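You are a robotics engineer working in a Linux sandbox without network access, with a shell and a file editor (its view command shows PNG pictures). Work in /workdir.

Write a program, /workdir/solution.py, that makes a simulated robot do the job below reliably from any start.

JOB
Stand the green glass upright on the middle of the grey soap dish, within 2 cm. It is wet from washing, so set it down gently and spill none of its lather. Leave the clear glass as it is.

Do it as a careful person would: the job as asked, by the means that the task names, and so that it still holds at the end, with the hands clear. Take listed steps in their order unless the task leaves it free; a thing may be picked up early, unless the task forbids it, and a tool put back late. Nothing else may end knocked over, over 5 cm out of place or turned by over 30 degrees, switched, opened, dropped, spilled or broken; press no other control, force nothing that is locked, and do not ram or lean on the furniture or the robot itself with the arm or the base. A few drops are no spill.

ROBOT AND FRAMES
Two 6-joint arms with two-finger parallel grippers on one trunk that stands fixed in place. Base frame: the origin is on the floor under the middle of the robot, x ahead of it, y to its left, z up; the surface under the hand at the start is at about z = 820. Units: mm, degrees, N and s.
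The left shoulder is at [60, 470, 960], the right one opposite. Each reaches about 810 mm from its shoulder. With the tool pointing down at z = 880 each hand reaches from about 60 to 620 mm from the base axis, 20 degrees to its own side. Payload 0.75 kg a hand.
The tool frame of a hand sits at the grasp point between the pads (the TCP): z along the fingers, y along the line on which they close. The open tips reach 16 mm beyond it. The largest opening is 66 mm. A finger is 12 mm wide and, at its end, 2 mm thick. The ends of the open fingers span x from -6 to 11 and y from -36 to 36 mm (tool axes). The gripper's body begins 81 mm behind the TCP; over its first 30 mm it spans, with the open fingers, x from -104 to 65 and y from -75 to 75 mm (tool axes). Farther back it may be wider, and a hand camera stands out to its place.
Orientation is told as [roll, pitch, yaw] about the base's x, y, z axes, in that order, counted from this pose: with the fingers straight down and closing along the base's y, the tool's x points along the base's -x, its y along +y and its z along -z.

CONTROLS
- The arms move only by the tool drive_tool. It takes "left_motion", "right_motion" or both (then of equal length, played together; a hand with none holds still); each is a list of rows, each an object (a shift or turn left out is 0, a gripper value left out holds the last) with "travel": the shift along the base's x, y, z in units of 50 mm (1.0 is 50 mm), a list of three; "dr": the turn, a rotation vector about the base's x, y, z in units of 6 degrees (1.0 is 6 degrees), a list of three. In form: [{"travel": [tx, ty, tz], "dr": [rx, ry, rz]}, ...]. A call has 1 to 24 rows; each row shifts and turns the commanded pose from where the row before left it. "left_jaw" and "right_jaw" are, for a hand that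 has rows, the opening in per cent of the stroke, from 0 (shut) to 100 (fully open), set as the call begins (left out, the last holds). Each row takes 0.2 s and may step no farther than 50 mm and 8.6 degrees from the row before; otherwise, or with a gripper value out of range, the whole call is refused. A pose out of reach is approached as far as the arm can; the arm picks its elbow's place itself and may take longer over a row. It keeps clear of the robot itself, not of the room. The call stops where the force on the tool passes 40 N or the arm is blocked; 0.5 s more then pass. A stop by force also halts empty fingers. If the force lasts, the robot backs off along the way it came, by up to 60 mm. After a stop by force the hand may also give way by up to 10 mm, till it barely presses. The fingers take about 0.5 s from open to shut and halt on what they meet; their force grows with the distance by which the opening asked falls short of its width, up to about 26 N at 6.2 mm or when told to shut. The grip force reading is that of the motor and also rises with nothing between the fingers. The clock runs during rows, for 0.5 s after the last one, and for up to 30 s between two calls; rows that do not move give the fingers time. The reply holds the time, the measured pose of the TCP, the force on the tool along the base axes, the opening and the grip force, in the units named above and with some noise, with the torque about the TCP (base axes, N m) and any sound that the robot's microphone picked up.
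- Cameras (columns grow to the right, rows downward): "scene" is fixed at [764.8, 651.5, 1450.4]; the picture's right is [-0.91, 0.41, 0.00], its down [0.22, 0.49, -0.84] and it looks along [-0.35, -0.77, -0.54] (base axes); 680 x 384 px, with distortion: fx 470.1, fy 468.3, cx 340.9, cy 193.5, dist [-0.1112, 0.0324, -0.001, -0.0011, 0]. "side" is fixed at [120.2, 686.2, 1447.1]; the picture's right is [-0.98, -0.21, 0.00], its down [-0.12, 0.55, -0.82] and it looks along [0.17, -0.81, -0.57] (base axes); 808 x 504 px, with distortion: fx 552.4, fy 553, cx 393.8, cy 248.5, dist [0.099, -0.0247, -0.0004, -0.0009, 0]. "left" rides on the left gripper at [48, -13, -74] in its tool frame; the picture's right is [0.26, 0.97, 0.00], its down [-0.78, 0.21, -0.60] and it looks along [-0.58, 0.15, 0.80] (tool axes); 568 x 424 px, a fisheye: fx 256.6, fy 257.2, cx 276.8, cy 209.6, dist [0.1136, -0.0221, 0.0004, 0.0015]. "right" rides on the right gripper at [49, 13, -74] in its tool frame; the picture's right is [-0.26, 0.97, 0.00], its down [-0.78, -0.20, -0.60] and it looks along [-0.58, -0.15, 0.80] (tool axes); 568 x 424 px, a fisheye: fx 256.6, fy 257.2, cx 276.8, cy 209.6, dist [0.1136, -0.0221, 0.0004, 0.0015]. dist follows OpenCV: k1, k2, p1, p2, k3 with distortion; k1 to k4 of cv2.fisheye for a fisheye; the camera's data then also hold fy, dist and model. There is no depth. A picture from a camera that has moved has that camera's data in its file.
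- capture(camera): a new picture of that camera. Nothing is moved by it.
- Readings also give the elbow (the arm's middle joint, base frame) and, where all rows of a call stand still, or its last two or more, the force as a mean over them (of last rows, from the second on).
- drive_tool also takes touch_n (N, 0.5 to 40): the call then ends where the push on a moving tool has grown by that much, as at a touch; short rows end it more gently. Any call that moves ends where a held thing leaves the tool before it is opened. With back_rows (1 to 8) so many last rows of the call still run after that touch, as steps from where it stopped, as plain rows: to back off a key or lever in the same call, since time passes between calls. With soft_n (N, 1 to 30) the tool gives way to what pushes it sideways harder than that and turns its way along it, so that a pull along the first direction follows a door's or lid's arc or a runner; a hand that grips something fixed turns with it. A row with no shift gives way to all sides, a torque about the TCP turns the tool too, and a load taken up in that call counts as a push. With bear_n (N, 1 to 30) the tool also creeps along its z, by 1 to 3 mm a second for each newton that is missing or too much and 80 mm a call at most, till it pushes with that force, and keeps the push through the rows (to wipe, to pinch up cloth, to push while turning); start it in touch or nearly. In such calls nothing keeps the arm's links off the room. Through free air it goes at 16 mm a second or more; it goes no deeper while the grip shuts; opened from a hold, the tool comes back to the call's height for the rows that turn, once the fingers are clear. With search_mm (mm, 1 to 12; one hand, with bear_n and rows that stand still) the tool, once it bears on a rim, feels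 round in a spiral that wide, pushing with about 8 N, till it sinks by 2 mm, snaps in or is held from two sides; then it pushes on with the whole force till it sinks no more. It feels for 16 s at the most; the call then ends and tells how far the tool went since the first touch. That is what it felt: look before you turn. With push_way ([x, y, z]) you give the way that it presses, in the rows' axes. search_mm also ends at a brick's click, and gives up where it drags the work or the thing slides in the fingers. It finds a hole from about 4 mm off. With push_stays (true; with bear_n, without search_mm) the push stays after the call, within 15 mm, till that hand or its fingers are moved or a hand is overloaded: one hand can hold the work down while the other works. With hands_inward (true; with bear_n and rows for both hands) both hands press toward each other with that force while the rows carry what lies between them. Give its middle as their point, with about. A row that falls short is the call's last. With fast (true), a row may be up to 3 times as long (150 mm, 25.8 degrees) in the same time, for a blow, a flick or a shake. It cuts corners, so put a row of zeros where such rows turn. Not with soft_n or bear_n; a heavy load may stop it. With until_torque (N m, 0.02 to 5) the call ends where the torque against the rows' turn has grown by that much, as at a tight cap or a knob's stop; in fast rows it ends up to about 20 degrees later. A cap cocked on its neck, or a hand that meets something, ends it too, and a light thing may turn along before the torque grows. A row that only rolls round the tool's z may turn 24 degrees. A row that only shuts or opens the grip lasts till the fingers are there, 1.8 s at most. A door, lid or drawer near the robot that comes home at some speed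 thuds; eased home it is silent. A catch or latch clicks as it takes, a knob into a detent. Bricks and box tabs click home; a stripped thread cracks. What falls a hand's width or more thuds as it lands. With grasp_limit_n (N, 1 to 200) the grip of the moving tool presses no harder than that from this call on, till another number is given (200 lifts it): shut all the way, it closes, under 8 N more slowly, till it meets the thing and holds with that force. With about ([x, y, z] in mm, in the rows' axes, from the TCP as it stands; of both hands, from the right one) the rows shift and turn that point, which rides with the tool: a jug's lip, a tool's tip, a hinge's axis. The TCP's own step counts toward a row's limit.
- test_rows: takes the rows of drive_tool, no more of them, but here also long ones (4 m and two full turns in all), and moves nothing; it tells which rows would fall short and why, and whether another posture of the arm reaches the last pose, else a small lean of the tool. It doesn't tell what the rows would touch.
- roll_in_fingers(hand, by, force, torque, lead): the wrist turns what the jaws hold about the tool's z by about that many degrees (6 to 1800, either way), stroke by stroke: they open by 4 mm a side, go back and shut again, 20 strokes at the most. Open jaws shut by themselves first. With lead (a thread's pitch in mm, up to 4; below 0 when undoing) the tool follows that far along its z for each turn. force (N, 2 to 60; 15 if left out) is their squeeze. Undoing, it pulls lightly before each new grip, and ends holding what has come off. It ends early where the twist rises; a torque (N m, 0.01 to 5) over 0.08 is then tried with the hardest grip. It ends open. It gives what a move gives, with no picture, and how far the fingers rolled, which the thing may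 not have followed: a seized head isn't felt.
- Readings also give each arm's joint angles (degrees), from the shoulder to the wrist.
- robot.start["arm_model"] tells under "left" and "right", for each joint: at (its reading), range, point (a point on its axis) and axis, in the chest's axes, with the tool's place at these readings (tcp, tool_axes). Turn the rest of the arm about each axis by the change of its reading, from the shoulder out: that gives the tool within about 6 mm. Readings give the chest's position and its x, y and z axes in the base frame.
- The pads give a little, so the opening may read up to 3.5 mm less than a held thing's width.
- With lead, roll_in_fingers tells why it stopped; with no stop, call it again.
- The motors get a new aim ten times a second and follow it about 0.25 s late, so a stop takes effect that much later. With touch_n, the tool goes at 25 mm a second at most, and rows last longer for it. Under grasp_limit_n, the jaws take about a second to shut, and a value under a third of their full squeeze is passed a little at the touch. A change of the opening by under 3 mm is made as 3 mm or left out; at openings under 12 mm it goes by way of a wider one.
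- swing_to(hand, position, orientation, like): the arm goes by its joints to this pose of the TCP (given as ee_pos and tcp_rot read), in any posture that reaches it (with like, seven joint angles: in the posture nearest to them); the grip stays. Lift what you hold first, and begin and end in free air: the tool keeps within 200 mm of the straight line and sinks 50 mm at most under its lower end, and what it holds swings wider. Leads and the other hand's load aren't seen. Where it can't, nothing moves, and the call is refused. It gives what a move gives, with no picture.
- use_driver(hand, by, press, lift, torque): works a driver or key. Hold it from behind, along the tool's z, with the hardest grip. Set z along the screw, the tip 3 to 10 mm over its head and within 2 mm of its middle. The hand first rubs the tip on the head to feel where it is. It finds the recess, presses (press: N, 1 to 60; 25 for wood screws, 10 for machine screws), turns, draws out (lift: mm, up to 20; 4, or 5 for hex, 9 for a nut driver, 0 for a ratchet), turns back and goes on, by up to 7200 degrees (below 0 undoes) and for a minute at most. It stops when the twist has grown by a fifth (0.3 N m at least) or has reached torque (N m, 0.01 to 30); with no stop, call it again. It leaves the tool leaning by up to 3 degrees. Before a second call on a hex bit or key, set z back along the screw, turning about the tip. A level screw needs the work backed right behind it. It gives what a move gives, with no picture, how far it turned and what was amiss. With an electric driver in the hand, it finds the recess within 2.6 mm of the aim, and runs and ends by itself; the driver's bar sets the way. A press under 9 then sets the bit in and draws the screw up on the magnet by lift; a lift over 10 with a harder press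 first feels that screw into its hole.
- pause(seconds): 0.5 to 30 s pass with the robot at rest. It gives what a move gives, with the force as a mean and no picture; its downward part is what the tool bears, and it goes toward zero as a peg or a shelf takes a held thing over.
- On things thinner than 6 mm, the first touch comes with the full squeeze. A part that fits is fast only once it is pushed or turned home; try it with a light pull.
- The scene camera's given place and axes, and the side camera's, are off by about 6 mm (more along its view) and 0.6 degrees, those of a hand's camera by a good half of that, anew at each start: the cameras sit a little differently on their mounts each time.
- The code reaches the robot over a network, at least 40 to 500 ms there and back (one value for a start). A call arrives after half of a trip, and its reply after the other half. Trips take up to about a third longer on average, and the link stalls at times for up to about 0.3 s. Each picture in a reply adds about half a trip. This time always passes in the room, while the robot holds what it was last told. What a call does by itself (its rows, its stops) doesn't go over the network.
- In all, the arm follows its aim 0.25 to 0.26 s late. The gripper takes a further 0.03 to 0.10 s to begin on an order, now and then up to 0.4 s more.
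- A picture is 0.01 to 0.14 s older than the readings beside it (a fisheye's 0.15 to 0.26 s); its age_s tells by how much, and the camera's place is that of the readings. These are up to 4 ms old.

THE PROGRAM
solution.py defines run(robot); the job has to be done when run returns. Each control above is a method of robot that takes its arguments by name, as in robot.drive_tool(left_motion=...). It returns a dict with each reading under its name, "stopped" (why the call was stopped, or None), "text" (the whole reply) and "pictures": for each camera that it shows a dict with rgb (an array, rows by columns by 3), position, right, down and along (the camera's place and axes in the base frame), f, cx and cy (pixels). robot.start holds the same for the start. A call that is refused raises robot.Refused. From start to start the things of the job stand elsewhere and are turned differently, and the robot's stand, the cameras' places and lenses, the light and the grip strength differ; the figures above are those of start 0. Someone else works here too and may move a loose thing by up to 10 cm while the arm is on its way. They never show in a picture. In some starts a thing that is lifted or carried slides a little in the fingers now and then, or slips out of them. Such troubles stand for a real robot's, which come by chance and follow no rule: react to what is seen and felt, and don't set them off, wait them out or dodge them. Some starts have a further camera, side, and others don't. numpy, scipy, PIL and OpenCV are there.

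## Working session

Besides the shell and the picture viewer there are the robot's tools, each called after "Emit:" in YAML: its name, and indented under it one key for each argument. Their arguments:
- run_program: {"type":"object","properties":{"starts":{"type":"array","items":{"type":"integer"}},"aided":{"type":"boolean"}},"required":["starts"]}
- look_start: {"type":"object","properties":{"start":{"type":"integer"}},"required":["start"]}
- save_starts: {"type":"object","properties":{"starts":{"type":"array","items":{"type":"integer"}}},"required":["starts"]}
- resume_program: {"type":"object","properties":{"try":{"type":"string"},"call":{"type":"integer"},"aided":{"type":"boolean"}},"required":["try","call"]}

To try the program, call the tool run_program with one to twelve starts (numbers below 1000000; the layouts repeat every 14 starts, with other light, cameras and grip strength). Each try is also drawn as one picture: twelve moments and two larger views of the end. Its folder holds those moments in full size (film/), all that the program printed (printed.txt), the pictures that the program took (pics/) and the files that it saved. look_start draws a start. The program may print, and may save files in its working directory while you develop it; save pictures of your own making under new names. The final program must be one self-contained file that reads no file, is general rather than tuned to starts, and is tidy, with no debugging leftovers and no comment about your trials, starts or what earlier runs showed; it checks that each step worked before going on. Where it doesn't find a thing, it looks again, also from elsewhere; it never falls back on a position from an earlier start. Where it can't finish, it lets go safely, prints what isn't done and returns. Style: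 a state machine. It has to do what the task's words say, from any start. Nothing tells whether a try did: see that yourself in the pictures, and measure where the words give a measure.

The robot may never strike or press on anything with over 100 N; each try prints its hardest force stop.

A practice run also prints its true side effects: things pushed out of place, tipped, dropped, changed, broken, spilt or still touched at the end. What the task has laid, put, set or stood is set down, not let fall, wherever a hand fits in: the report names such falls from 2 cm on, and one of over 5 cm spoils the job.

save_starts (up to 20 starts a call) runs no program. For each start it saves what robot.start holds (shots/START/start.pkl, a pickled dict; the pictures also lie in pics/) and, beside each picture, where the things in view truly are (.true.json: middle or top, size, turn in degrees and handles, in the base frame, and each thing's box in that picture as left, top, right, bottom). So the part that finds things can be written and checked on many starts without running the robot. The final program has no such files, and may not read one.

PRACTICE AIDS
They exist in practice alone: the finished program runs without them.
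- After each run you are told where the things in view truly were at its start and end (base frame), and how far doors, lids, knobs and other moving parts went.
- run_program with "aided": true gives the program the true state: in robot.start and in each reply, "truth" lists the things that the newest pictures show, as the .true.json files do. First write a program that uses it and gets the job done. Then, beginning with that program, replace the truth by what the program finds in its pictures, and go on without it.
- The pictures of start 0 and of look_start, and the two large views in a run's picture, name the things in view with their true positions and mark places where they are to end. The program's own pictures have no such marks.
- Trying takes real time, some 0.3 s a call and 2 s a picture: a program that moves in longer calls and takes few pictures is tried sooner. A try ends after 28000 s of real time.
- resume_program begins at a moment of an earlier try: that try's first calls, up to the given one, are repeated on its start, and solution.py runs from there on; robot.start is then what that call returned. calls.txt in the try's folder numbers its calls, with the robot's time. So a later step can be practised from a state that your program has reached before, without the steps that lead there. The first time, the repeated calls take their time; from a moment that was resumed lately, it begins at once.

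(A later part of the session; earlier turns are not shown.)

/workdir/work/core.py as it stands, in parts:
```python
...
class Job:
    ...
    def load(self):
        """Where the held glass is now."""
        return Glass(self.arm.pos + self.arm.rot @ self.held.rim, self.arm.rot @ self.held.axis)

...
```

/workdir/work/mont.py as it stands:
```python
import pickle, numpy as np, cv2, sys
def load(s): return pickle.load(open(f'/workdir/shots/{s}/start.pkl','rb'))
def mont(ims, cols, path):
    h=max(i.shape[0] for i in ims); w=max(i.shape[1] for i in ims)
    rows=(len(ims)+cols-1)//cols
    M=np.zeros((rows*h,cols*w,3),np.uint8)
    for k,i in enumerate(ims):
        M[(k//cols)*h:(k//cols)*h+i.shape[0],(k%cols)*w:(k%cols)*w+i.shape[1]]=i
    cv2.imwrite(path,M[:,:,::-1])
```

```bash
cd /workdir; sed -n 420,760p work/core.py
```

```text
# ---------------------------------------------------------------- arms

class Stopped(Exception):
    """A move ended early: the hand met something or lost its load."""


class Arm:
    """One arm: kinematics, moves that make up for the joints' friction, and its camera."""

    def __init__(self, robot, name):
        self.robot, self.name = robot, name
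        self.side = 1 if name == "left" else -1
        start = robot.start
        model, chest = start["arm_model"][name], np.array(start["chest position"])
        self.zero = np.array(model["at"])[JOINTS]
        self.pivots = np.array(model["point"])[JOINTS] + chest
        self.hinges = unit(np.array(model["axis"], float)[JOINTS])
        self.limits = np.array(model["range"])[JOINTS]
        self.tool = np.array(model["tcp"]) + chest, Rotation.from_matrix(np.array(model["tool_axes"]).T).as_matrix()
        self.shoulder = self.pivots[1]
        self.update(start)
        self.command, self.aim = (self.pos, self.rot), self.joints
        self.bias = np.zeros(6)              # aim less reading, midway in each joint's play
        self.slant = UP                      # the vertical as the hand's camera sees it, at bearing 0
        view = View(start["pictures"][name])
        self.mount = self.rot.T @ (view.eye - self.pos), view.axes @ self.rot
        self.camera_shift = camera_shift(view, self.pos, self.rot, self.width)

    def update(self, reply):
        self.pos = np.array(reply[self.name + "_ee_pos"], float)
        self.rot = Rotation.from_euler("xyz", reply[self.name + "_tcp_rot"], degrees=True).as_matrix() @ TOOL_DOWN
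        self.joints = self.inverse(self.pos, self.rot, np.array(reply[self.name + "_joint angles"])[JOINTS])[0]
        self.width = reply[self.name + "_gripper_width"]
        self.push = reply[self.name + "_contact_force"][2]

    def forward(self, joints):
        """The tool's place and axes at these joint angles, and the Jacobian."""
        rot, shift, hinges, pivots = np.eye(3), np.zeros(3), [], []
        steps = turn(self.hinges * (joints - self.zero)[:, None])
        for hinge, pivot, step in zip(self.hinges, self.pivots, steps):
            hinges.append(rot @ hinge)
            pivots.append(rot @ pivot + shift)
            shift, rot = shift + rot @ (pivot - step @ pivot), rot @ step
        pos = rot @ self.tool[0] + shift
        return pos, rot @ self.tool[1], np.c_[np.radians(np.cross(hinges, pos - pivots)), hinges].T

    def inverse(self, pos, rot, joints):
        """The joint angles for a pose, near those given, and by how much they miss it."""
        weight = np.array([1, 1, 1, 3, 3, 3.0])
        for _ in range(60):
            p, r, jacobian = self.forward(joints)
            miss = np.r_[pos - p, turn_vector(rot @ r.T)] * weight
            if np.linalg.norm(miss) < 0.02:
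                break
            jacobian = jacobian * weight[:, None]
            step = np.linalg.solve(jacobian.T @ jacobian + 1e-3 * np.eye(6), jacobian.T @ miss)
            joints = joints + step / max(1, np.abs(step).max() / 15)
        return joints, np.linalg.norm(miss)

    def stretch(self, pos, rot):
        return np.linalg.norm(pos - HAND_LENGTH * rot[:, 2] - self.shoulder)

    def posture(self, pos, rot):
        """The elbow-up joint angles for a pose, or None where the arm has none."""
        joints, miss = self.inverse(pos, rot, np.array([self.bearing(pos), 30, 60, 0, 60, 0]))
        joints[5] = (joints[5] + 180) % 360 - 180
        within = (joints > self.limits[:, 0] + 2).all() and (joints < self.limits[:, 1] - 2).all()
        return joints if miss < 1 and within and self.stretch(pos, rot) < FULL_REACH and joints[2] > 15 else None

    def bearing(self, point):
        return np.degrees(np.arctan2(point[1] - self.shoulder[1], point[0] - self.shoulder[0]))

    def vertical(self, point):
        """The vertical as the hand's camera sees it there: the hand leans a little from how it is read."""
        return turn(UP * self.bearing(point)) @ self.slant

    def learn_vertical(self, glass):
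        if angle_between(glass.axis, UP) < 9:
            self.slant = turn(-UP * self.bearing(glass.rim)) @ glass.axis

    def send(self, aims, jaw=None, **options):
        """Command these joint aims, one a row."""
        rows = []
        for aim in aims:
            pos, rot, _ = self.forward(aim)
            shift, twist = pos - self.command[0], turn_vector(rot @ self.command[1].T)
            parts = int(max(np.linalg.norm(shift) / 48, np.linalg.norm(twist) / 8.3)) + 1
            rows += [{"travel": (shift / 50 / parts).tolist(), "dr": (twist / 6 / parts).tolist()}] * parts
            self.command, self.aim = (pos, rot), aim
        if jaw is not None:
            options[self.name + "_jaw"] = jaw
        for batch in np.array_split(rows, -(-len(rows) // MOST_ROWS)):
            reply = self.robot.drive_tool(**{self.name + "_motion": list(batch)}, **options)
            self.update(reply)
            if reply["stopped"]:
                self.command, self.aim = (self.pos, self.rot), self.joints
                raise Stopped(reply["stopped"])

    def lead_through(self, path, **options):
        """Go through these joint angles with each aim ahead by the joint's play, and learn the bias."""
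        before = last = self.joints
        lead, way, aims = self.aim - self.joints, np.zeros(6), []
        for joints in path:
            lead = np.clip(lead + 6 * (joints - last), self.bias - JOINT_PLAY, self.bias + JOINT_PLAY)
            way = np.where(np.abs(joints - last) > 0.03, np.sign(joints - last), way)
            aims.append(joints + lead)
            last = joints
        self.send(aims, **options)
        lag = self.aim - self.joints
        slid = (np.abs(self.joints - before) > 0.25) & ((lead - self.bias) * way > 0.99 * JOINT_PLAY)
        bias = np.where(slid, lag - way * JOINT_PLAY, np.clip(self.bias, lag - JOINT_PLAY, lag + JOINT_PLAY))
        self.bias = np.clip(bias, -MOST_BIAS, MOST_BIAS)

    def follow(self, path, **options):
        """Go through these joint angles.

        With the arm nearly straight, the joints' friction alone can read as the limit force,
        so there a stop by force is passed over as long as the arm gets on.
        """
        for _ in range(10):
            before = self.joints
            try:
                return self.lead_through(path, **options)
            except Stopped as stop:
                stuck = np.abs(self.joints - before).max() < 0.3
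                if stuck or self.stretch(self.pos, self.rot) < 555 or "force" not in str(stop):
                    raise
            nearest = np.abs(np.array(path) - self.joints).sum(1).argmin()
            path = path[min(nearest + 1, len(path) - 1):]
        raise Stopped("the arm is stopped by force again and again")

    def move(self, pos, rot, speed):
        """Go along a straight line at this mean speed, easing in and out, as far as the arm reaches."""
        shift, twist = pos - self.pos, turn_vector(rot @ self.rot.T)
        rows = min(int(max(np.linalg.norm(shift), 4 * np.linalg.norm(twist)) / speed / ROW_TIME) + 1, MOST_ROWS - 1)
        path, joints = [], self.joints
        for t in np.arange(1, rows + 1) / rows:
            t -= 0.6 * np.sin(2 * np.pi * t) / (2 * np.pi)
            p, r = self.pos + shift * t, turn(twist * t) @ self.rot
            p -= heading(self.bearing(p)) * max(self.stretch(p, r) - FULL_REACH, 0)
            joints = self.inverse(p, r, joints)[0]
            path.append(joints)
        self.follow(path + [joints])

    def settle(self, pos, rot, speed):
        for _ in range(2):
            if np.linalg.norm(pos - self.pos) < 2.5 and np.linalg.norm(turn_vector(rot @ self.rot.T)) < 1.5:
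                break
            self.move(pos, rot, speed)

    def travel(self, pos, rot, jaw):
        """Take the empty hand through free air, by the joints."""
        goal = self.posture(pos, rot)
        if goal is None:
            raise Stopped("the pose is out of reach")
        rows = int(max(np.abs(goal - self.joints).max() / 6, np.linalg.norm(pos - self.pos) / 35)) + 1
        self.follow([*np.linspace(self.joints, goal, rows + 1)[1:], goal, goal], jaw=jaw)

    def withdraw(self, distance):
        self.move(self.pos - self.rot[:, 2] * distance, self.rot, 60)

    def set_jaw(self, opening, rows, **options):
        """Open or shut the fingers, with the arm at ease in the middle of its play."""
        self.send([self.joints + self.bias] * rows, jaw=opening, **options)

    def feel_down(self, depth):
        """Sink in small steps until something bears the hand. Tells whether that happened within this depth."""
        start, rot, joints, lead = self.pos, self.rot, self.joints, self.aim - self.joints
        free = self.push
        for sunk in np.arange(4, depth, 4):
            aims = []
            for z in (sunk - 2, sunk):
                joints = self.inverse(start - UP * z, rot, joints)[0]
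                aims.append(joints + lead)
            self.send(aims)
            if self.push - free > TOUCH_FORCE or sunk - (start[2] - self.pos[2]) > 9:
                return True
            free = min(free, self.push)
        return False

    def view(self, picture):
        """A picture of this hand's camera, with the camera in its true place and the fingers left out."""
        view = View(picture)
        self.rot = Rotation.from_matrix(view.axes.T @ self.mount[1]).as_matrix()
        self.pos = view.eye - self.rot @ self.mount[0]
        view.eye = view.eye + self.rot @ self.camera_shift
        for part in (np.r_[FINGERTIP, [[14, 24, -26], [-30, 4, -55], [5, 30, -55]]],
                     np.array([[17, 18, -26], [18, 31, -30], [12, 34, -36], [8, 36, -62], [-25, 6, -62], [20, 12, -62]])):
            for side in (-1, 1):
                view.hide(self.pos + (part + [0, self.width / 2, 0]) * [1, side, 1] @ self.rot.T, 3)
        return view

    def look(self):
        return self.view(self.robot.capture(camera=self.name)["pictures"][self.name])


def pinch_pose(arm, rim, tilt):
    """The tool's pose on the wall of an upright glass, with one finger inside it.

    Untilted, it takes the side nearest to the shoulder. Tilted about the closing axis, it takes
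    the side towards the robot's middle and reaches farther, but can't go as deep: the part of the
    finger below the rim lies across the curved wall as a chord, which is kept short and centred.
    """
    t, lean, edge = np.radians([tilt, LEAN + max(tilt - CARRY_TILT, 0) / 4, 90 - FINGER_TAPER - tilt])
    aside = np.degrees(np.arctan2(np.sin(t), np.cos(t) * np.sin(lean) + RIM_RADIUS / HAND_LENGTH))
    outward = heading(arm.bearing(rim) + 180 + arm.side * aside)
    y = arm.side * (outward * np.cos(lean) - UP * np.sin(lean))
    down = -(UP * np.cos(lean) + outward * np.sin(lean))
    forward = np.cross(y, down)
    z = down * np.cos(t) + forward * np.sin(t)
    rot = np.column_stack([np.cross(y, z), y, z])
    front = TIP_WIDTH * np.cos(t)
    depth = min(40, (LONGEST_CHORD - front) * np.tan(edge))
    rear = depth / np.tan(edge)
    radius = RIM_RADIUS - 1.5 - (front + rear) ** 2 / (16 * RIM_RADIUS)
    corner = rim + outward * radius + down * depth + forward * ((rear - front) / 2 - 3)
    return corner - rot @ TIP_CORNER, rot


def least_tilt(arm, rim):
    """The least tilt of the pinch with which the arm reaches a glass; the greatest if none does."""
    for tilt in range(0, MOST_TILT, 5):
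        reach = np.interp(tilt, [CARRY_TILT, MOST_TILT], [EASY_REACH, FULL_REACH])
        pose = pinch_pose(arm, rim, tilt)
        if arm.stretch(*pose) <= reach and arm.posture(*pose) is not None:
            return tilt
    return MOST_TILT


# ---------------------------------------------------------------- the job

class State(Enum):
    SURVEY = auto()
    SEARCH = auto()
    PLAN = auto()
    APPROACH = auto()
    HOVER = auto()
    STRADDLE = auto()
    GRIP = auto()
    LIFT = auto()
    CARRY = auto()
    SIGHT = auto()
    ALIGN = auto()
    LOWER = auto()
    RELEASE = auto()
    VERIFY = auto()
    RECOVER = auto()
    GIVE_UP = auto()
    FINISH = auto()
    END = auto()


class Job:
    """Each state is a method that does one step, checks it and names the next state."""

    MOST_VISITS = 20

    def __init__(self, robot):
        self.robot = robot
        self.arms = [Arm(robot, "left"), Arm(robot, "right")]
        self.visits = Counter()
        self.arm = None          # the arm at work
        self.tilt = 0            # of its pinch
        self.glass = None        # where the glass was last seen standing
        self.held = None         # the glass in the tool's axes, while it is in the hand
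        self.pick = None         # the tool's axes when it closed
        self.dish = None         # middle of the dish's top
        self.spots = None        # places between the arms, and how bare they look
        self.goal = None         # where the glass's foot is to be set down
        self.level = None        # how high its foot is on the way there
        self.for_dish = False    # whether that is the dish
        self.nudge = None        # from a glass that stands off the dish's middle to that middle
        self.trouble = None

    def run(self):
        state = State.SURVEY
        while state is not State.END:
            self.visits[state] += 1
            if self.visits[state] > self.MOST_VISITS and not self.visits[State.GIVE_UP]:
                state = self.fail(f"the step {state.name} failed again and again")
                continue
            try:
                state = getattr(self, state.name.lower())()
            except (Stopped, self.robot.Refused) as reason:
                print(f"{state.name} was stopped: {reason}")
                state = State.END if state in (State.GIVE_UP, State.FINISH) else State.RECOVER

    def fail(self, trouble):
        self.trouble = trouble
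        return State.GIVE_UP

    # ---- finding

    def views(self):
        """Pictures of all cameras, each with how far off (mm) it may put things on the counter."""
        names = self.robot.start["pictures"]
        if self.visits[State.SURVEY] == 1 and self.arm is None:
            pictures = names
        else:
            pictures = {name: self.robot.capture(camera=name)["pictures"][name] for name in names}
        hands = {arm.name: arm for arm in self.arms}
        return [(hands[name].view(picture), 36) if name in hands else (View(picture), 12)
                for name, picture in pictures.items()]

    def locate(self, views, scorer, last, least):
        """The place within reach on which the cameras agree best, or None if it scores too little."""
        step = 6.0
        places = grid(np.arange(120, 900, step), np.arange(-760, 760, step), COUNTER)
        total = np.zeros(places.shape[:2])
        for view, error in views:
            score = np.maximum(scorer(view, places, step), 0) ** 2
            total += 0.8 * ndimage.maximum_filter(score, 2 * int(error / step) + 1) + 0.2 * score
        total *= np.min([flat_distance(places, arm.shoulder) for arm in self.arms], 0) < 800
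        if last is not None:
            total *= np.where(flat_distance(places, last) < 170, 1, 0.5)
        best = np.unravel_index(ndimage.gaussian_filter(total, 1).argmax(), total.shape)
        return places[best] if total[best] >= least else None

    def locate_dish(self, views):
        place = self.locate(views, lambda view, places, step: dish_scores(view, places + UP * DISH_HEIGHT, step).max(0),
                            self.dish, 0.5)
        if place is not None:
            self.dish = place + UP * DISH_HEIGHT
        return place is not None

    def measure_dish(self, view, glass, guess):
        """The middle of the dish's top in a picture of the working hand that shows this glass before it; or None."""
        view.hide_glass(glass)
        view.level(self.arm.vertical(glass.rim), glass.rim)
        return fit_dish(view, guess, 130)

    def survey(self):
        views = self.views()
        last = None if self.glass is None else self.glass.rim
        place = self.locate(views, lambda view, places, _: glass_scores(view, places), last, 0.3)
        if not self.locate_dish(views) and self.dish is None or place is None:
            return State.SEARCH
        self.glass, self.nudge = Glass(place + UP * GLASS_HEIGHT, UP), None
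        if self.spots is None:
```

```bash
cd /workdir; sed -n 760,1045p work/core.py; ls runs; cat work/dev.py; cat work/tr.sh
```

```text
        if self.spots is None:
            places = grid(np.arange(320, 500, 10), np.arange(-40, 41, 10), COUNTER).reshape(-1, 3)
            places = places[np.max([flat_distance(places, arm.shoulder) for arm in self.arms], 0) < 625]
            self.spots = places, np.max([bare_counter(view, places) for view, _ in views], 0)
        return State.PLAN

    def search(self):
        """Move the hands, so that their cameras see other parts and the arms hide other parts."""
        stands = [(300, 300, 1080), (470, 260, 1100), (280, 140, 1080), (400, 420, 1130)]
        if self.visits[State.SEARCH] > len(stands):
            return self.fail("the dish, or the glass standing on the counter, can't be found")
        x, y, z = stands[self.visits[State.SEARCH] - 1]
        for arm in self.arms:
            arm.travel(np.array([x, y * arm.side, z], float), TOOL_DOWN, 100)
        return State.SURVEY

    def park(self, arm):
        pos = np.array([300.0, 310.0 * arm.side, 1060.0])
        if np.linalg.norm(pos - arm.pos) > 40:
            arm.travel(pos, TOOL_DOWN, 100)

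    # ---- taking the glass

    def reaches_dish(self, arm, tilt):
        """Whether the arm, with this pinch, reaches both the dish and the place to sight it from."""
        rim = at_height(self.dish, COUNTER + CARRY_HEIGHT + GLASS_HEIGHT)
        return arm.stretch(*pinch_pose(arm, rim, tilt)) < EASY_REACH - 30

    def plan(self):
        """Choose the arm and its pinch, and take the other arm out of the way."""
        tilts = {arm: least_tilt(arm, self.glass.rim) for arm in self.arms}
        self.arm = min(self.arms, key=lambda arm: (max(tilts[arm], CARRY_TILT), not self.reaches_dish(arm, tilts[arm]),
                                                   flat_distance(self.glass.rim, arm.shoulder)))
        self.tilt = tilts[self.arm]
        for arm in self.arms:
            if arm is not self.arm:
                self.park(arm)
        return State.APPROACH

    def approach(self):
        """Look into the glass from near by."""
        arm = self.arm
        pos, rot = pinch_pose(arm, self.glass.rim, self.tilt)
        arm.travel(pos - rot[:, 2] * LOOK_BACK, rot, JAW_OPEN)
        view = arm.look()
        guess = Glass(self.glass.rim, UP)
        seen = fit_glass(view, guess, 35) or fit_glass(view, guess, 120)
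        if seen is None or seen.axis[2] < np.cos(np.radians(35)):
            return State.SEARCH if self.visits[State.APPROACH] % 2 == 0 else State.SURVEY
        moved = flat_distance(seen.rim, self.glass.rim)
        self.glass = seen
        if moved > 30:
            self.nudge = None
        if moved > 30 or moved > 4 and least_tilt(arm, seen.rim) != self.tilt:
            return State.PLAN
        if arm.stretch(*pinch_pose(arm, seen.rim, self.tilt)) > FULL_REACH + 15:
            return self.fail("it is out of reach")
        return State.HOVER

    def hover(self):
        """Bring the fingertips to just over the rim, and see that the glass is still there."""
        arm = self.arm
        pos, rot = pinch_pose(arm, self.glass.rim, self.tilt)
        arm.move(pos - rot[:, 2] * HOVER_BACK, rot, 50)
        seen = fit_glass(arm.look(), self.glass, 25)
        if seen is None or flat_distance(seen.rim, self.glass.rim) > 12:
            return State.APPROACH
        self.glass = seen
        if flat_distance(seen.rim, self.dish) > 110:
            arm.learn_vertical(seen)
        return State.STRADDLE

    def straddle(self):
        """Slide the open fingers down over the wall and centre them on it, unless they tip or shift the glass."""
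        arm = self.arm
        before = self.glass
        arm.move(*pinch_pose(arm, before.rim, self.tilt), 40)
        for _ in range(3):
            seen = fit_glass(arm.look(), self.glass, 25)
            if seen is None or angle_between(seen.axis, before.axis) > 5:
                break
            self.glass = seen
            pos, rot = pinch_pose(arm, seen.rim, self.tilt)
            miss = np.linalg.norm(pos - arm.pos)
            if abs((pos - arm.pos) @ rot[:, 1]) > 15:
                break
            arm.settle(pos, rot, 25)
            if miss < 6:
                return State.GRIP
        arm.withdraw(LOOK_BACK)
        return State.APPROACH

    def grip(self):
        """Close softly, so as not to knock the glass, and then hold it firmly: it is wet."""
        arm = self.arm
        self.pick = arm.rot
        self.held = Glass(arm.rot.T @ (self.glass.rim - arm.pos), arm.rot.T @ self.glass.axis)
        arm.set_jaw(0, 8, grasp_limit_n=SOFT_GRIP)
        if EMPTY < arm.width < 16:
            arm.set_jaw(0, 2, grasp_limit_n=FULL_GRIP)
            return State.LIFT
        self.goal, self.for_dish = None, False
        return State.RELEASE

    def load(self):
        """Where the held glass is now."""
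        return Glass(self.arm.pos + self.arm.rot @ self.held.rim, self.arm.rot @ self.held.axis)

    def check_load(self, view):
        """Measure how the glass sits in the hand. Tells whether it was seen there."""
        arm = self.arm
        inward = -arm.side * arm.rot[:, 1]
        seen = fit_glass(view, self.load(), 12, Pad(arm.pos - inward * arm.width / 2, inward))
        if seen is not None:
            self.held = Glass(arm.rot.T @ (seen.rim - arm.pos), arm.rot.T @ seen.axis)
        return seen is not None

    def load_pose(self, foot):
        """The tool's pose at which the held glass stands upright with its foot here."""
        vertical = self.arm.vertical(foot)
        rot = turn(UP * (self.arm.bearing(foot) - self.arm.bearing(self.glass.rim))) @ self.pick
        lean = turn_between(rot @ self.held.axis, vertical)
        rot = turn(unit(lean) * np.clip(np.linalg.norm(lean) - 1.5, 0, 15)) @ rot
        axis = turn(turn_between(vertical, UP)) @ rot @ self.held.axis
        return foot + axis * GLASS_HEIGHT - rot @ self.held.rim, rot

    def lift(self):
        """Lift the glass and see how it hangs. A shallow or slipping hold only serves to set it down near by."""
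        arm = self.arm
        foot = self.glass.rim - UP * GLASS_HEIGHT
        shallow = self.tilt > CARRY_TILT
        self.level = foot[2] + DRAW_HEIGHT if shallow else max(COUNTER + CARRY_HEIGHT, foot[2] + 25)
        before = self.held
        arm.move(arm.pos + UP * (self.level - foot[2]), arm.rot, 30)
        if arm.width < EMPTY:
            return State.RECOVER
        seen = self.check_load(arm.look())
        slid = np.linalg.norm(self.held.rim - before.rim) > 12
        swung = angle_between(self.held.axis, before.axis) > 14
        if shallow or (not seen or slid or swung) and self.visits[State.LIFT] < 7:
            self.goal = foot - heading(arm.bearing(foot)) * max(flat_distance(foot, arm.shoulder) - NEAR, 0)
            self.for_dish = False
            return State.ALIGN
        return State.CARRY

    # ---- bringing it over

    def free_spot(self):
        """A bare place on the counter that both hands reach, well away from the dish."""
        places, bare = self.spots
        room = np.minimum(flat_distance(places, self.dish), 205)
        return places[np.argmax(100 * bare + room - 0.1 * flat_distance(places, places.mean(0)))]

    def carry_to(self, place):
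        self.arm.move(*self.load_pose(at_height(place, self.level)), 90 if self.tilt <= CARRY_TILT else 35)
        if self.arm.width < EMPTY:
            raise Stopped("the hand is empty")

    def carry(self):
        self.for_dish = self.reaches_dish(self.arm, self.tilt)
        if self.for_dish and self.nudge is not None:
            self.goal = at_height(self.glass.rim + self.nudge, COUNTER + DISH_FLOOR)
            return State.ALIGN
        if self.for_dish:
            return State.SIGHT
        self.goal = self.free_spot()
        self.carry_to(self.goal)
        self.check_load(self.arm.look())
        return State.ALIGN

    def sight(self):
        """Stop short of the dish, and measure it and the held glass in one picture."""
        arm = self.arm
        x, y, _ = unit(self.load_pose(self.dish)[1].T * [1, 1, 0])
        for distance in SIGHT_DISTANCES:
            self.carry_to(self.dish - y * arm.side * distance + x * 15)
            view = arm.look()
            self.check_load(view)
            found = self.measure_dish(view, self.load(), self.dish)
            if found is not None:
                moved, self.dish = flat_distance(found, self.dish), found
                self.goal = at_height(found, COUNTER + DISH_FLOOR)
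                return State.CARRY if moved > 25 else State.ALIGN
        if self.visits[State.SIGHT] % 3 and self.locate_dish(self.views()):
            return State.CARRY
        self.goal, self.for_dish = self.free_spot(), False
        return State.ALIGN

    def align(self):
        self.carry_to(self.goal)
        self.arm.settle(*self.load_pose(at_height(self.goal, self.level)), 30)
        return State.LOWER

    def touch_down(self):
        """Ease the glass down at its goal. Tells how far above that it came to stand; None if nothing bore it."""
        pos, rot = self.load_pose(self.goal)
        self.arm.move(pos + UP * min(18, self.level - self.goal[2] - 7), rot, 25)
        return self.arm.pos[2] - pos[2] if self.arm.feel_down(45) else None

    def lower(self):
        """Set the glass down. Where it meets nothing, or the dish's edge, lift it and aim anew."""
        height = self.touch_down()
        if height is not None and (height < (13 if self.for_dish else 20) or self.visits[State.LOWER] > 8):
            return State.RELEASE
        self.arm.move(*self.load_pose(at_height(self.goal, self.level)), 30)
        self.nudge = None
        self.locate_dish(self.views())
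        return State.CARRY

    def release(self):
        arm = self.arm
        self.glass = Glass(arm.pos + arm.rot @ self.held.rim, UP)
        arm.set_jaw(0, 2)
        arm.set_jaw(JAW_OPEN, 3)
        self.held = self.nudge = None
        arm.withdraw(LOOK_BACK)
        return State.VERIFY if self.for_dish else State.PLAN

    def verify(self):
        """From higher up, measure the standing glass against the dish."""
        arm = self.arm
        pos, rot = pinch_pose(arm, self.glass.rim, 0)
        for aside in (-10, 35):
            arm.travel(pos - rot[:, 2] * 170 - rot[:, 0] * aside, rot, 100)
            view = arm.look()
            seen = fit_glass(view, self.glass, 60)
            if seen is None:
                continue
            axis = turn(turn_between(arm.vertical(seen.rim), UP)) @ seen.axis
            base = seen.rim - axis * (GLASS_HEIGHT + DISH_FLOOR - DISH_HEIGHT)
            found = self.measure_dish(view, seen, base)
            if found is None:
                continue
            self.glass, self.dish = seen, found
            off = flat_distance(found, base)
            allowed = CENTRED if self.visits[State.VERIFY] < 4 else TOLERANCE - 3
            if off < allowed and angle_between(axis, UP) < 7:
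                print(f"The green glass stands on the soap dish, {off:.0f} mm from its middle.")
                return State.FINISH
            self.nudge = at_height(found - base, 0) if off < 40 else None
            return State.PLAN
        return State.SEARCH

    # ---- ending, and trouble

    def recover(self):
        """After a stopped move: go on if the glass is still held, else get clear and look anew."""
        arm = self.arm
        if arm is None:
            return State.SEARCH
        if self.held is not None:
            arm.set_jaw(0, 2)
            if arm.width >= EMPTY:
                self.check_load(arm.look())
                return State.CARRY
            self.glass = Glass(at_height(arm.pos + arm.rot @ self.held.rim, COUNTER + GLASS_HEIGHT), UP)
            self.held = self.nudge = None
            arm.withdraw(60)
            return State.PLAN
        if arm.pos[2] < COUNTER + 130:
            arm.withdraw(60)
        return State.SURVEY

    def give_up(self):
        print(f"Not done: the green glass isn't known to stand on the soap dish, as {self.trouble}.")
        if self.held is not None:
            self.goal, self.for_dish = self.free_spot(), False
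            self.align()
            self.touch_down()
            self.release()
        return State.FINISH

    def finish(self):
        for arm in self.arms:
            if arm.pos[2] < COUNTER + 130:
                arm.withdraw(LOOK_BACK)
            self.park(arm)
        return State.END


def run(robot):
    Job(robot).run()
002_start1
003_start1
004_start1
005_start1
006_start12
006_start5
007_start12
007_start5
007_start8
008_start12
009_start12
010_start12
010_start5
011_start1
011_start12
014_start1
015_start1
015_start3
015_start6
015_start7
016_start13
016_start20
016_start34
016_start9
017_start1
017_start13
018_start13
018_start6
018_start7
018_start9
019_start0
019_start10
019_start2
019_start4
019_start5
019_start8
020_start11
020_start12
020_start15
020_start17
020_start20
020_start27
021_start18
021_start23
021_start24
021_start25
021_start26
021_start34
022_start25
023_start25
024_start25
024_start28
024_start29
024_start30
024_start31
024_start33
024_start35
024_start36
024_start37
024_start39
024_start41
024_start53


# ---- development trace
import pickle
class _Proxy:
    def __init__(s, robot): s.r=robot; s.start=robot.start; s.Refused=robot.Refused; s.log=[]; s.t=0; s.truth={}; s.out=open('trace.txt','w')
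    def note(s,*a): print('%6.1f'%s.t,*a,file=s.out,flush=True)
    def __getattr__(s,name):
        def call(**kw):
            r=getattr(s.r,name)(**kw); s.log.append((name,kw,r)); s.t=r.get('time_s',s.t)
            if name=='capture':
                o=''
                for t in r.get('truth',[]):
                    if t['name']=='glass' and t['size'][2]==75: o+=f" TRUE glass {t['centre']} tilt {t['tilt']}"
                    if t['name']=='soap dish': o+=f" TRUE dish {t['centre']}"
                s.note('  cap',len(s.log),kw['camera'],o)
            elif r.get('stopped'): s.note('  STOP',len(s.log),r['stopped'][:90].replace('\n',' '))
            return r
        return call
def run(robot):
    P=_Proxy(robot); np.set_printoptions(precision=1,suppress=True); G=globals()
    def wrap(name):
        f=getattr(Job,name)
        def g(self):
            a=self.arm; P.note(name.upper(),*((a.name,a.pos,'w',a.width,'tilt',self.tilt,'elbow %.0f'%a.joints[2]) if a else ()))
            if name in('align','lower'): P.note('   goal',self.goal,'held',self.held.rim,np.degrees(self.held.axis),'off',self.load_pose(self.goal)[0]-a.pos)
            if name=='release' and self.goal is not None: P.note('   off',a.pos-self.load_pose(self.goal)[0])
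            if name=='lift': P.note('   held',self.held.rim,np.degrees(self.held.axis))
            return f(self)
        setattr(Job,name,g)
    if not G.get('_w'):
        for s in State:
            if s is not State.END: wrap(s.name.lower())
    fg,fd,rg=fit_glass,fit_dish,refine_glass; Q=[0]
    def g0(*a):
        r=rg(*a); Q.append(r[0]); return r
    G['refine_glass']=g0
    def g1(view,guess,reach,pad=None):
        Q[:]=[0]; r=fg(view,guess,reach,pad); P.log.append(('fit_glass',(view.eye,np.packbits(view.hidden),tuple(guess),reach),r and tuple(r)))
        P.note('   glass q%.2f'%max(Q),*(('mid',r.rim-38*r.axis,'axis',np.degrees(r.axis[:2]),'d',r.rim-guess.rim) if r else ('NONE',))); return r
    def g2(view,guess,reach):
        Q[:]=[0]; r=fd(view,guess,reach); P.log.append(('fit_dish',(view.eye,np.packbits(view.hidden),guess,reach),None if r is None else (r,max(Q))))
        P.note('   dish','NONE' if r is None else r,'share %.2f'%max(Q)); return r
    rd=refine_dish
    def g3(*a):
        r=rd(*a); Q.append(r[0]); return r
    G['refine_dish']=g3
    G['fit_glass'],G['fit_dish']=g1,g2
    try: Job(P).run()
    finally:
        P.note('END'); pickle.dump((robot.start,P.log),open('log.pkl','wb')); G['fit_glass'],G['fit_dish'],G['refine_glass']=fg,fd,rg; G['refine_dish']=rd
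cat /workdir/runs/$1*/trace.txt | sed 's/TRUE dish.*//; s/stopped in //; s/(right hand)//; s/the commanded pose is now the measured one//; s/  */ /g' | cut -c1-${2:-150}
```

```bash
cd /workdir/work; (timeout 560 python t7.py 0 1 | cut -c1-75) 2>&1 | tail -70
```

```text
0 PLAN [8. 8.] [5. 0.] 1.72 0.28 1.80 0.76 spot [380.   0.] 1.0 209 tilt 0 
1 PLAN [ 4. 12.] [-2. 14.] 1.59 0.31 1.90 0.77 spot [400. -20.] 1.0 193 til
2 PLAN [-2.  2.] [-6. -3.] 1.58 0.39 1.75 0.80 spot [320. -40.] 1.0 195 til
3 PLAN [ -2. -21.] [-4. -6.] 1.43 0.48 1.94 0.81 spot [380. -10.] 1.0 213 t
4 PLAN [2. 9.] [-10.   5.] 1.60 0.49 2.09 0.97 spot [380. -20.] 1.0 199 til
5 PLAN [-5.  4.] [-6.  2.] 1.65 0.31 2.45 0.62 spot [400. -40.] 1.0 210 til
6 PLAN [ 6. -1.] [ 4. -1.] 1.11 0.25 2.07 0.66 spot [370. -40.] 1.0 205 til
7 PLAN [ -2. -33.] [-3. -7.] 1.51 0.79 1.47 0.77 spot [380.   0.] 1.0 264 t
8 PLAN [ 5. -9.] [-3. -4.] 1.51 0.22 1.93 0.94 spot [380.   0.] 1.0 239 til
9 PLAN [ 1. -7.] [ 2. -1.] 1.18 0.07 1.67 0.60 spot [390. -10.] 1.0 225 til
10 PLAN [-6. -5.] [10.  1.] 1.78 0.23 1.94 0.62 spot [380.   0.] 1.0 238 ti
11 PLAN [-17. -19.] [-11.  -7.] 1.50 0.28 2.00 0.99 spot [410. -30.] 1.0 20
12 PLAN [-1.  1.] [-3. -4.] 1.32 0.59 1.74 0.76 spot [400. -30.] 1.0 207 ti
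13 PLAN [19.  1.] [5. 0.] 1.38 0.15 2.09 0.62 spot [380.   0.] 1.0 212 tilt
14 PLAN [8. 2.] [-7.  0.] 1.62 0.45 1.88 0.71 spot [380.   0.] 1.0 209 tilt
15 PLAN [4. 0.] [-8. -4.] 1.74 0.26 1.79 0.64 spot [390. -40.] 1.0 208 tilt
16 PLAN [4. 8.] [ 6. -3.] 1.24 0.40 1.83 0.75 spot [320. -40.] 1.0 195 tilt
17 PLAN [-2.  9.] [-4.  6.] 1.43 0.26 2.06 0.73 spot [380.   0.] 1.0 203 ti
18 PLAN [ 8. -9.] [ 14. -13.] 1.57 0.39 1.86 0.75 spot [390. -40.] 1.0 221 
19 PLAN [1. 4.] [0. 8.] 1.52 0.24 1.77 0.48 spot [390. -30.] 1.0 197 tilt 0
20 PLAN [  0. -31.] [  4. -13.] 1.08 0.23 2.22 0.77 spot [340. -40.] 1.0 21
21 PLAN [ 22. -15.] [ 9. -7.] 1.65 0.80 1.79 0.57 spot [380.   0.] 1.0 264 
22 PLAN [ 5. -3.] [9. 2.] 1.60 0.28 2.11 0.65 spot [380.   0.] 1.0 239 tilt
23 PLAN [-5. 17.] [-4. 11.] 1.16 0.07 1.49 0.62 spot [380.   0.] 1.0 217 ti
24 PLAN [ 0. 25.] [10. 19.] 1.54 0.23 1.90 0.58 spot [380.   0.] 1.0 238 ti
25 PLAN [-17.  29.] [ 1. 11.] 1.41 0.26 1.84 0.98 spot [390. -30.] 1.0 196 
26 PLAN [ 11. -17.] [  9. -10.] 1.61 0.79 2.23 0.71 spot [410. -40.] 1.0 22
27 PLAN [1. 7.] [-1.  6.] 1.25 0.12 1.98 0.83 spot [380.   0.] 1.0 212 tilt
28 PLAN [ 26. -16.] [11. -6.] 1.51 0.34 1.87 0.61 spot [380. -10.] 1.0 218 
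29 PLAN [-2.  6.] [-8. -4.] 1.73 0.36 2.05 0.68 spot [390. -40.] 1.0 208 ti
30 PLAN [-2.  2.] [ 0. -9.] 1.42 0.55 1.91 0.81 spot [320. -40.] 0.97 195 t
31 PLAN [  4. -15.] [2. 0.] 1.37 0.23 1.89 0.92 spot [390.   0.] 1.0 206 ti
32 PLAN [2. 3.] [-4. -1.] 1.68 0.35 2.04 0.69 spot [400. -20.] 1.0 206 tilt
33 PLAN [-11.  -8.] [-12. -10.] 1.40 0.25 2.01 0.87 spot [400. -40.] 1.0 21
34 PLAN [ 0. 11.] [10. -1.] 1.14 0.29 1.92 0.76 spot [370. -40.] 1.0 205 ti
35 PLAN [10. -3.] [-3. -1.] 1.25 0.81 1.79 0.88 spot [380.   0.] 1.0 264 ti
36 PLAN [5. 3.] [-3.  2.] 1.65 0.31 1.97 1.06 spot [380.   0.] 1.0 239 tilt
37 PLAN [-5. -7.] [-4. -1.] 1.67 0.13 1.44 0.73 spot [380.   0.] 1.0 217 ti
38 PLAN [ -6. -11.] [ 4. -5.] 1.82 0.20 1.73 0.70 spot [380.   0.] 1.0 238 
39 PLAN [ 1. 11.] [13.  5.] 1.21 0.28 1.92 0.81 spot [390. -40.] 1.0 205 ti
40 PLAN [ -7. -11.] [-9. -4.] 1.54 0.38 1.73 0.70 spot [410. -20.] 1.0 204 
41 PLAN [7. 1.] [ 5. -6.] 1.33 0.13 1.97 0.61 spot [380.   0.] 1.0 212 tilt
42 PLAN [-16.  -4.] [-13.  -6.] 1.40 0.28 1.89 0.80 spot [380.   0.] 1.0 20
43 PLAN [10. -6.] [ -8. -10.] 1.03 0.34 1.86 0.79 spot [400. -40.] 1.0 211 
44 PLAN [-8.  2.] [-6. -9.] 1.28 0.39 1.97 0.86 spot [320. -40.] 1.0 195 ti
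45 PLAN [ -2. -21.] [  2. -12.] 1.53 0.24 1.97 0.63 spot [380. -20.] 1.0 22
46 PLAN [50.  9.] [-10.  -1.] 0.98 0.79 2.19 0.60 spot [390. -20.] 1.0 202 
47 PLAN [ 1. -8.] [0. 8.] 1.59 0.19 1.68 0.58 spot [400. -30.] 1.0 200 tilt
48 PLAN [24. 17.] [28. 11.] 1.06 0.22 1.70 0.78 spot [370. -20.] 1.0 186 ti
49 PLAN [ 22. -15.] [15.  5.] 1.02 0.80 1.07 0.61 spot [380.   0.] 1.0 264 
50 PLAN [ 11. -27.] [  3. -16.] 1.63 0.20 1.65 0.74 spot [380.   0.] 1.0 23
51 PLAN [-11. -13.] [-16.  -1.] 1.49 0.14 1.69 0.95 spot [380.   0.] 1.0 21
52 PLAN [-6.  1.] [10.  1.] 1.18 0.10 1.76 0.62 spot [380.   0.] 1.0 238 ti
53 PLAN [ 1. 11.] [ 7. -1.] 1.33 0.45 2.75 0.58 spot [400. -40.] 1.0 209 ti
54 PLAN [11.  1.] [  9. -10.] 1.76 0.32 1.79 0.71 spot [410. -40.] 1.0 221 
55 PLAN [7. 1.] [-1.  6.] 1.45 0.24 1.77 0.78 spot [380.   0.] 1.0 212 tilt
56 PLAN [ -4. -16.] [-13. -12.] 1.73 0.61 1.88 0.85 spot [390.   0.] 1.0 21
57 PLAN [4. 0.] [4. 2.] 1.75 0.33 2.07 0.69 spot [380. -40.] 1.0 204 tilt 0
58 PLAN [ 4. -4.] [ 6. -3.] 1.46 0.25 1.81 0.56 spot [320. -40.] 1.0 195 ti
59 PLAN [ -2. -15.] [-4. -6.] 1.38 0.21 2.16 0.86 spot [370. -10.] 1.0 212 
```

```bash
cd /workdir/work; sh tr.sh 024_start30 170; python -m pyflakes core.py 2>&1 | head; awk 'length>120{print FILENAME": "FNR": "length}' core.py
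```

```text
 0.0 SURVEY
 0.0 PLAN
 4.2 APPROACH right [ 373.1 -297.7 1097.1] w 65.9 tilt 10 elbow 82
 8.3 cap 3 right TRUE glass [704.0, -426.0, 857.0] tilt 0 
 8.3 glass q0.85 mid [ 705.1 -419.8 854.1] axis [-1. -2.7] d [ 2.4 -3.6 -2.9]
 8.3 HOVER right [ 644.9 -414.2 948.1] w 35.9 tilt 10 elbow 50
 10.7 cap 6 right TRUE glass [704.0, -426.0, 857.0] tilt 0 
 10.7 glass q0.90 mid [ 705.2 -422.6 854.8] axis [-1.1 -2.9] d [-0. -2.9 0.6]
 10.7 STRADDLE right [ 655.6 -415.1 917.9] w 35.9 tilt 10 elbow 50
 13.8 cap 9 right TRUE glass [704.0, -426.0, 857.0] tilt 0 
 13.8 glass q0.88 mid [ 705. -427.4 854.9] axis [-1.2 -1.7] d [-0.2 -4. 0.2]
 17.5 GRIP right [ 673.2 -411.7 875.4] w 35.9 tilt 10 elbow 49
 21.2 LIFT right [ 672.9 -413.1 873.3] w 2.9 tilt 10 elbow 49
 21.2 held [ -4.1 37.7 -10.7] [ 8.1 11.4 -55.6]
 23.8 cap 16 right TRUE glass [709.0, -423.0, 892.0] tilt 5 
 23.8 glass q0.71 mid [ 713.7 -424.4 886.9] axis [-7. 2.7] d [ 6.9 8. -7.4]
 23.8 ALIGN right [ 671.1 -413.9 914.6] w 2.9 tilt 10 elbow 44
 23.8 goal [ 704.2 -428.5 817.9] held [ 4.1 40. -1. ] [ 10.5 4.5 -56.2] off [ -7. -4.1 -27.9]
 26.4 LOWER right [ 664.6 -419.6 930.8] w 2.7 tilt 10 elbow 35
 26.4 goal [ 704.2 -428.5 817.9] held [ 4.1 40. -1. ] [ 10.5 4.5 -56.2] off [ -0.5 1.6 -44.1]
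 33.5 RELEASE right [ 665.3 -417. 889.1] w 2.7 tilt 10 elbow 42
 33.5 off [1.2 1. 2.4]
 38.8 PLAN right [ 650. -433.9 1010.4] w 36.8 tilt 10 elbow 25
 38.8 APPROACH right [ 650. -433.9 1010.4] w 36.8 tilt 10 elbow 25
 41.0 cap 28 right TRUE glass [699.0, -421.0, 857.0] tilt 0 
 41.0 glass q0.86 mid [ 699.5 -415.4 855.6] axis [-1.3 -2.6] d [-5.3 9.3 -1.7]
 41.0 PLAN right [ 649.6 -423.9 960.1] w 36.8 tilt 10 elbow 49
 41.0 APPROACH right [ 649.6 -423.9 960.1] w 36.8 tilt 0 elbow 49
 43.8 cap 31 right TRUE glass [699.0, -421.0, 857.0] tilt 0 
 43.8 glass q0.84 mid [ 698.8 -414.8 853.1] axis [-1. -2.6] d [-0.5 0.5 -2.5]
 43.8 HOVER right [ 641.8 -420.8 957.2] w 36.8 tilt 0 elbow 47
 46.5 cap 34 right TRUE glass [699.0, -421.0, 857.0] tilt 0 
 46.5 glass q0.91 mid [ 698.5 -417.6 853.7] axis [-0.7 -2.7] d [-0.2 -2.9 0.6]
 46.5 STRADDLE right [ 650.6 -419.8 917.9] w 36.8 tilt 0 elbow 49
 49.7 cap 37 right TRUE glass [699.0, -421.0, 857.0] tilt 0 
 49.7 glass q0.90 mid [ 698.5 -422. 854.2] axis [-0.7 -2.4] d [ 0. -4.1 0.5]
 52.9 GRIP right [ 662.5 -427.2 862.7] w 36.8 tilt 0 elbow 50
 57.0 LIFT right [ 662.5 -427.5 866.9] w 2.7 tilt 0 elbow 50
 57.0 held [ 1.1 41. -21.4] [ -2.2 11. -56.2]
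 59.6 cap 44 right TRUE glass [699.0, -423.0, 900.0] tilt 1 
 59.6 glass q0.66 mid [ 698.9 -423.1 897.4] axis [-1.1 -3. ] d [-0.7 -1.1 -2.5]
 59.6 CARRY right [ 663.1 -427.3 908.7] w 2.7 tilt 0 elbow 42
 66.4 cap 47 right TRUE glass [320.0, -37.0, 887.0] tilt 2 
 66.4 glass q0.63 mid [314.6 -41.2 890.6] axis [3.2 0.3] d [ -0.1 2.5 -13.7]
 66.4 ALIGN right [298.5 -73.1 915. ] w 2.3 tilt 0 elbow 96
 66.4 goal [320. -40. 820.] held [ 1.5 38.8 -5.4] [ -2.7 14.1 -55.5] off [ 5. 2.7 -34.4]
 70.0 LOWER right [304.8 -69. 923.5] w 2.3 tilt 0 elbow 96
 70.0 goal [320. -40. 820.] held [ 1.5 38.8 -5.4] [ -2.7 14.1 -55.5] off [ -1.3 -1.3 -43. ]
 75.9 RELEASE right [303. -70.7 886.1] w 2.3 tilt 0 elbow 99
 75.9 off [-0.5 -0.4 5.6]
 81.2 PLAN right [297.1 -89.9 980.7] w 36.3 tilt 0 elbow 95
 84.4 APPROACH left [ 299. 310.1 1066.2] w 65.9 tilt 0 elbow 104
 87.6 cap 60 left TRUE glass [323.0, -33.0, 857.0] tilt 0 
 87.6 glass q0.92 mid [321.3 -40.1 855. ] axis [-1.9 1.5] d [-0.7 -0.2 -7.7]
 87.6 HOVER left [291.1 11.9 950.8] w 35.9 tilt 0 elbow 76
 90.0 cap 63 left TRUE glass [323.0, -33.0, 857.0] tilt 0 
 90.0 glass q0.96 mid [320.9 -38.9 854.8] axis [-1.8 1.5] d [-0.3 1.2 -0.1]
 90.0 STRADDLE left [300.2 2.3 923.5] w 35.9 tilt 0 elbow 76
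 93.2 cap 66 left TRUE glass [323.0, -33.0, 857.0] tilt 0 
 93.2 glass q0.92 mid [319.8 -37.8 854.9] axis [-1.2 1.2] d [-0.7 0.8 0.1]
 96.5 GRIP left [303.6 -5.8 865.7] w 35.9 tilt 0 elbow 79
 100.1 LIFT left [303.5 -5.6 865.3] w 4.2 tilt 0 elbow 79
 100.1 held [ 0.5 -39.7 -19.3] [ 0.5 -10.3 -56.4]
 102.8 cap 73 left TRUE glass [321.0, -35.0, 902.0] tilt 1 
 102.8 glass q0.89 mid [317.3 -38.9 900.9] axis [-1.8 2.2] d [-2.9 -0.2 2.1]
 102.8 CARRY left [303.7 -6. 909.6] w 4.2 tilt 0 elbow 75
 102.8 SIGHT left [303.7 -6. 909.6] w 4.2 tilt 0 elbow 75
 106.7 cap 76 left TRUE glass [435.0, 88.0, 902.0] tilt 2 
 106.7 glass q0.87 mid [432. 83.8 900.1] axis [-2.5 2. ] d [-0. -0.1 0. ]
 106.7 dish [398.8 135. 843.2] share 0.46
 106.7 ALIGN left [409.6 111.6 908.5] w 4.2 tilt 0 elbow 86
 106.7 goal [398.8 135. 829. ] held [ 3.2 -39. -21.7] [ 0.5 -9.2 -56.6] off [-32.7 50.3 -33.9]
 112.0 LOWER left [376.6 163.1 906.6] w 4.2 tilt 0 elbow 102
 112.0 goal [398.8 135. 829. ] held [ 3.2 -39. -21.7] [ 0.5 -9.2 -56.6] off [ 0.3 -1.2 -31.9]
 121.0 RELEASE left [376.4 158.7 874. ] w 4.2 tilt 0 elbow 105
 121.0 off [-0.5 -3.2 -0.7]
 126.2 VERIFY left [361.9 169.9 967.3] w 36.1 tilt 0 elbow 101
 128.1 cap 93 left TRUE glass [402.0, 135.0, 867.0] tilt 0 
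 128.1 glass q0.61 mid [404.4 127. 864.3] axis [-3. 0.6] d [ 4.4 -5.8 -1.6]
 128.1 dish [401.8 130.5 841.7] share 0.48
 128.1 FINISH left [ 342.1 174.4 1048.2] w 65.9 tilt 0 elbow 91
 132.4 END
python3.13: No module named pyflakes
core.py: 407: 131
core.py: 609: 122
```

View /workdir/start0/pics/000_scene.png

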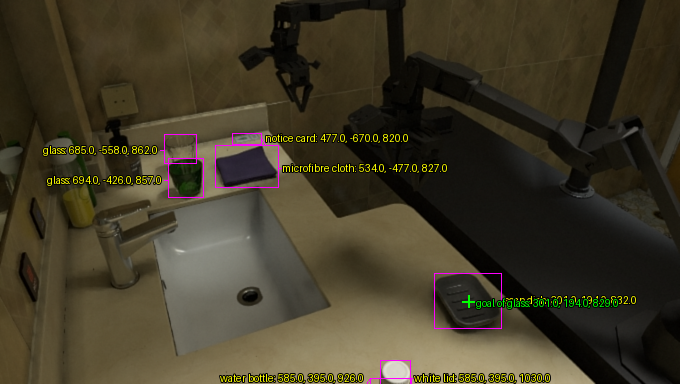

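```bash
cd /workdir; python - <<'E'
import json,glob
for s in range(14):
    seen={}
    for f in glob.glob(f'shots/{s}/pics/*.true.json'):
        d=json.load(open(f))
        d=d if isinstance(d,list) else d.get('things',d)
        for t in d:
            seen[(t['name'],tuple(t['size']))]=t.get('centre',t.get('top'))
    print(s,'; '.join(f"{k[0]}{list(k[1]) if s==0 else ''} {[int(x) for x in v]}" for k,v in sorted(seen.items())))
E
```

```text
Traceback (most recent call last):
  File "<stdin>", line 8, in <module>
KeyError: 'size'
```

```bash
cd /workdir; python - <<'E'
import json,glob
for s in range(14):
    seen={}
    for f in glob.glob(f'shots/{s}/pics/*.true.json'):
        d=json.load(open(f))
        d=d if isinstance(d,list) else d.get('things',d)
        for t in d:
            if 'size' in t: seen[(t['name'],tuple(t['size']))]=t.get('centre',t.get('top'))
    print(s,'; '.join(f"{k[0]}{list(k[1]) if s==0 else k[1][2]} {[int(x) for x in v[:2]]}" for k,v in sorted(seen.items())))
E
```

```text
0 glass[80.0, 78.0, 84.0] [685, -558]; glass[86.0, 84.0, 75.0] [694, -426]; notice card[50.0, 82.0, 1.0] [477, -670]; soap dish[125.0, 90.0, 24.0] [301, 194]; water bottle[64.0, 64.0, 213.0] [585, 395]; white lid[32.0, 32.0, 13.0] [585, 395]
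1 glass75.0 [686, -400]; soap dish24.0 [320, 156]; water bottle213.0 [585, 445]; white lid13.0 [585, 445]
2 glass84.0 [685, -533]; glass75.0 [704, -426]; notice card1.0 [477, -620]; soap dish24.0 [402, 137]
3 glass75.0 [710, -373]; soap dish24.0 [340, 200]; water bottle213.0 [585, 445]; white lid13.0 [585, 445]
4 glass75.0 [682, -403]; soap dish24.0 [322, 171]
5 glass75.0 [671, -386]; soap dish24.0 [324, 156]
6 glass75.0 [786, -393]; soap dish24.0 [422, 159]; water bottle213.0 [585, 445]; white lid13.0 [585, 445]
7 glass75.0 [734, -397]; soap dish24.0 [423, 261]
8 glass75.0 [673, -403]; soap dish24.0 [327, 234]
9 glass75.0 [761, -399]; soap dish24.0 [424, 213]
10 glass75.0 [690, -383]; soap dish24.0 [338, 235]; water bottle213.0 [585, 445]
11 glass75.0 [731, -375]; soap dish24.0 [305, 147]
12 glass75.0 [667, -365]; soap dish24.0 [297, 150]
13 glass75.0 [761, -395]; soap dish24.0 [367, 212]; water bottle213.0 [585, 445]; white lid13.0 [585, 445]
```

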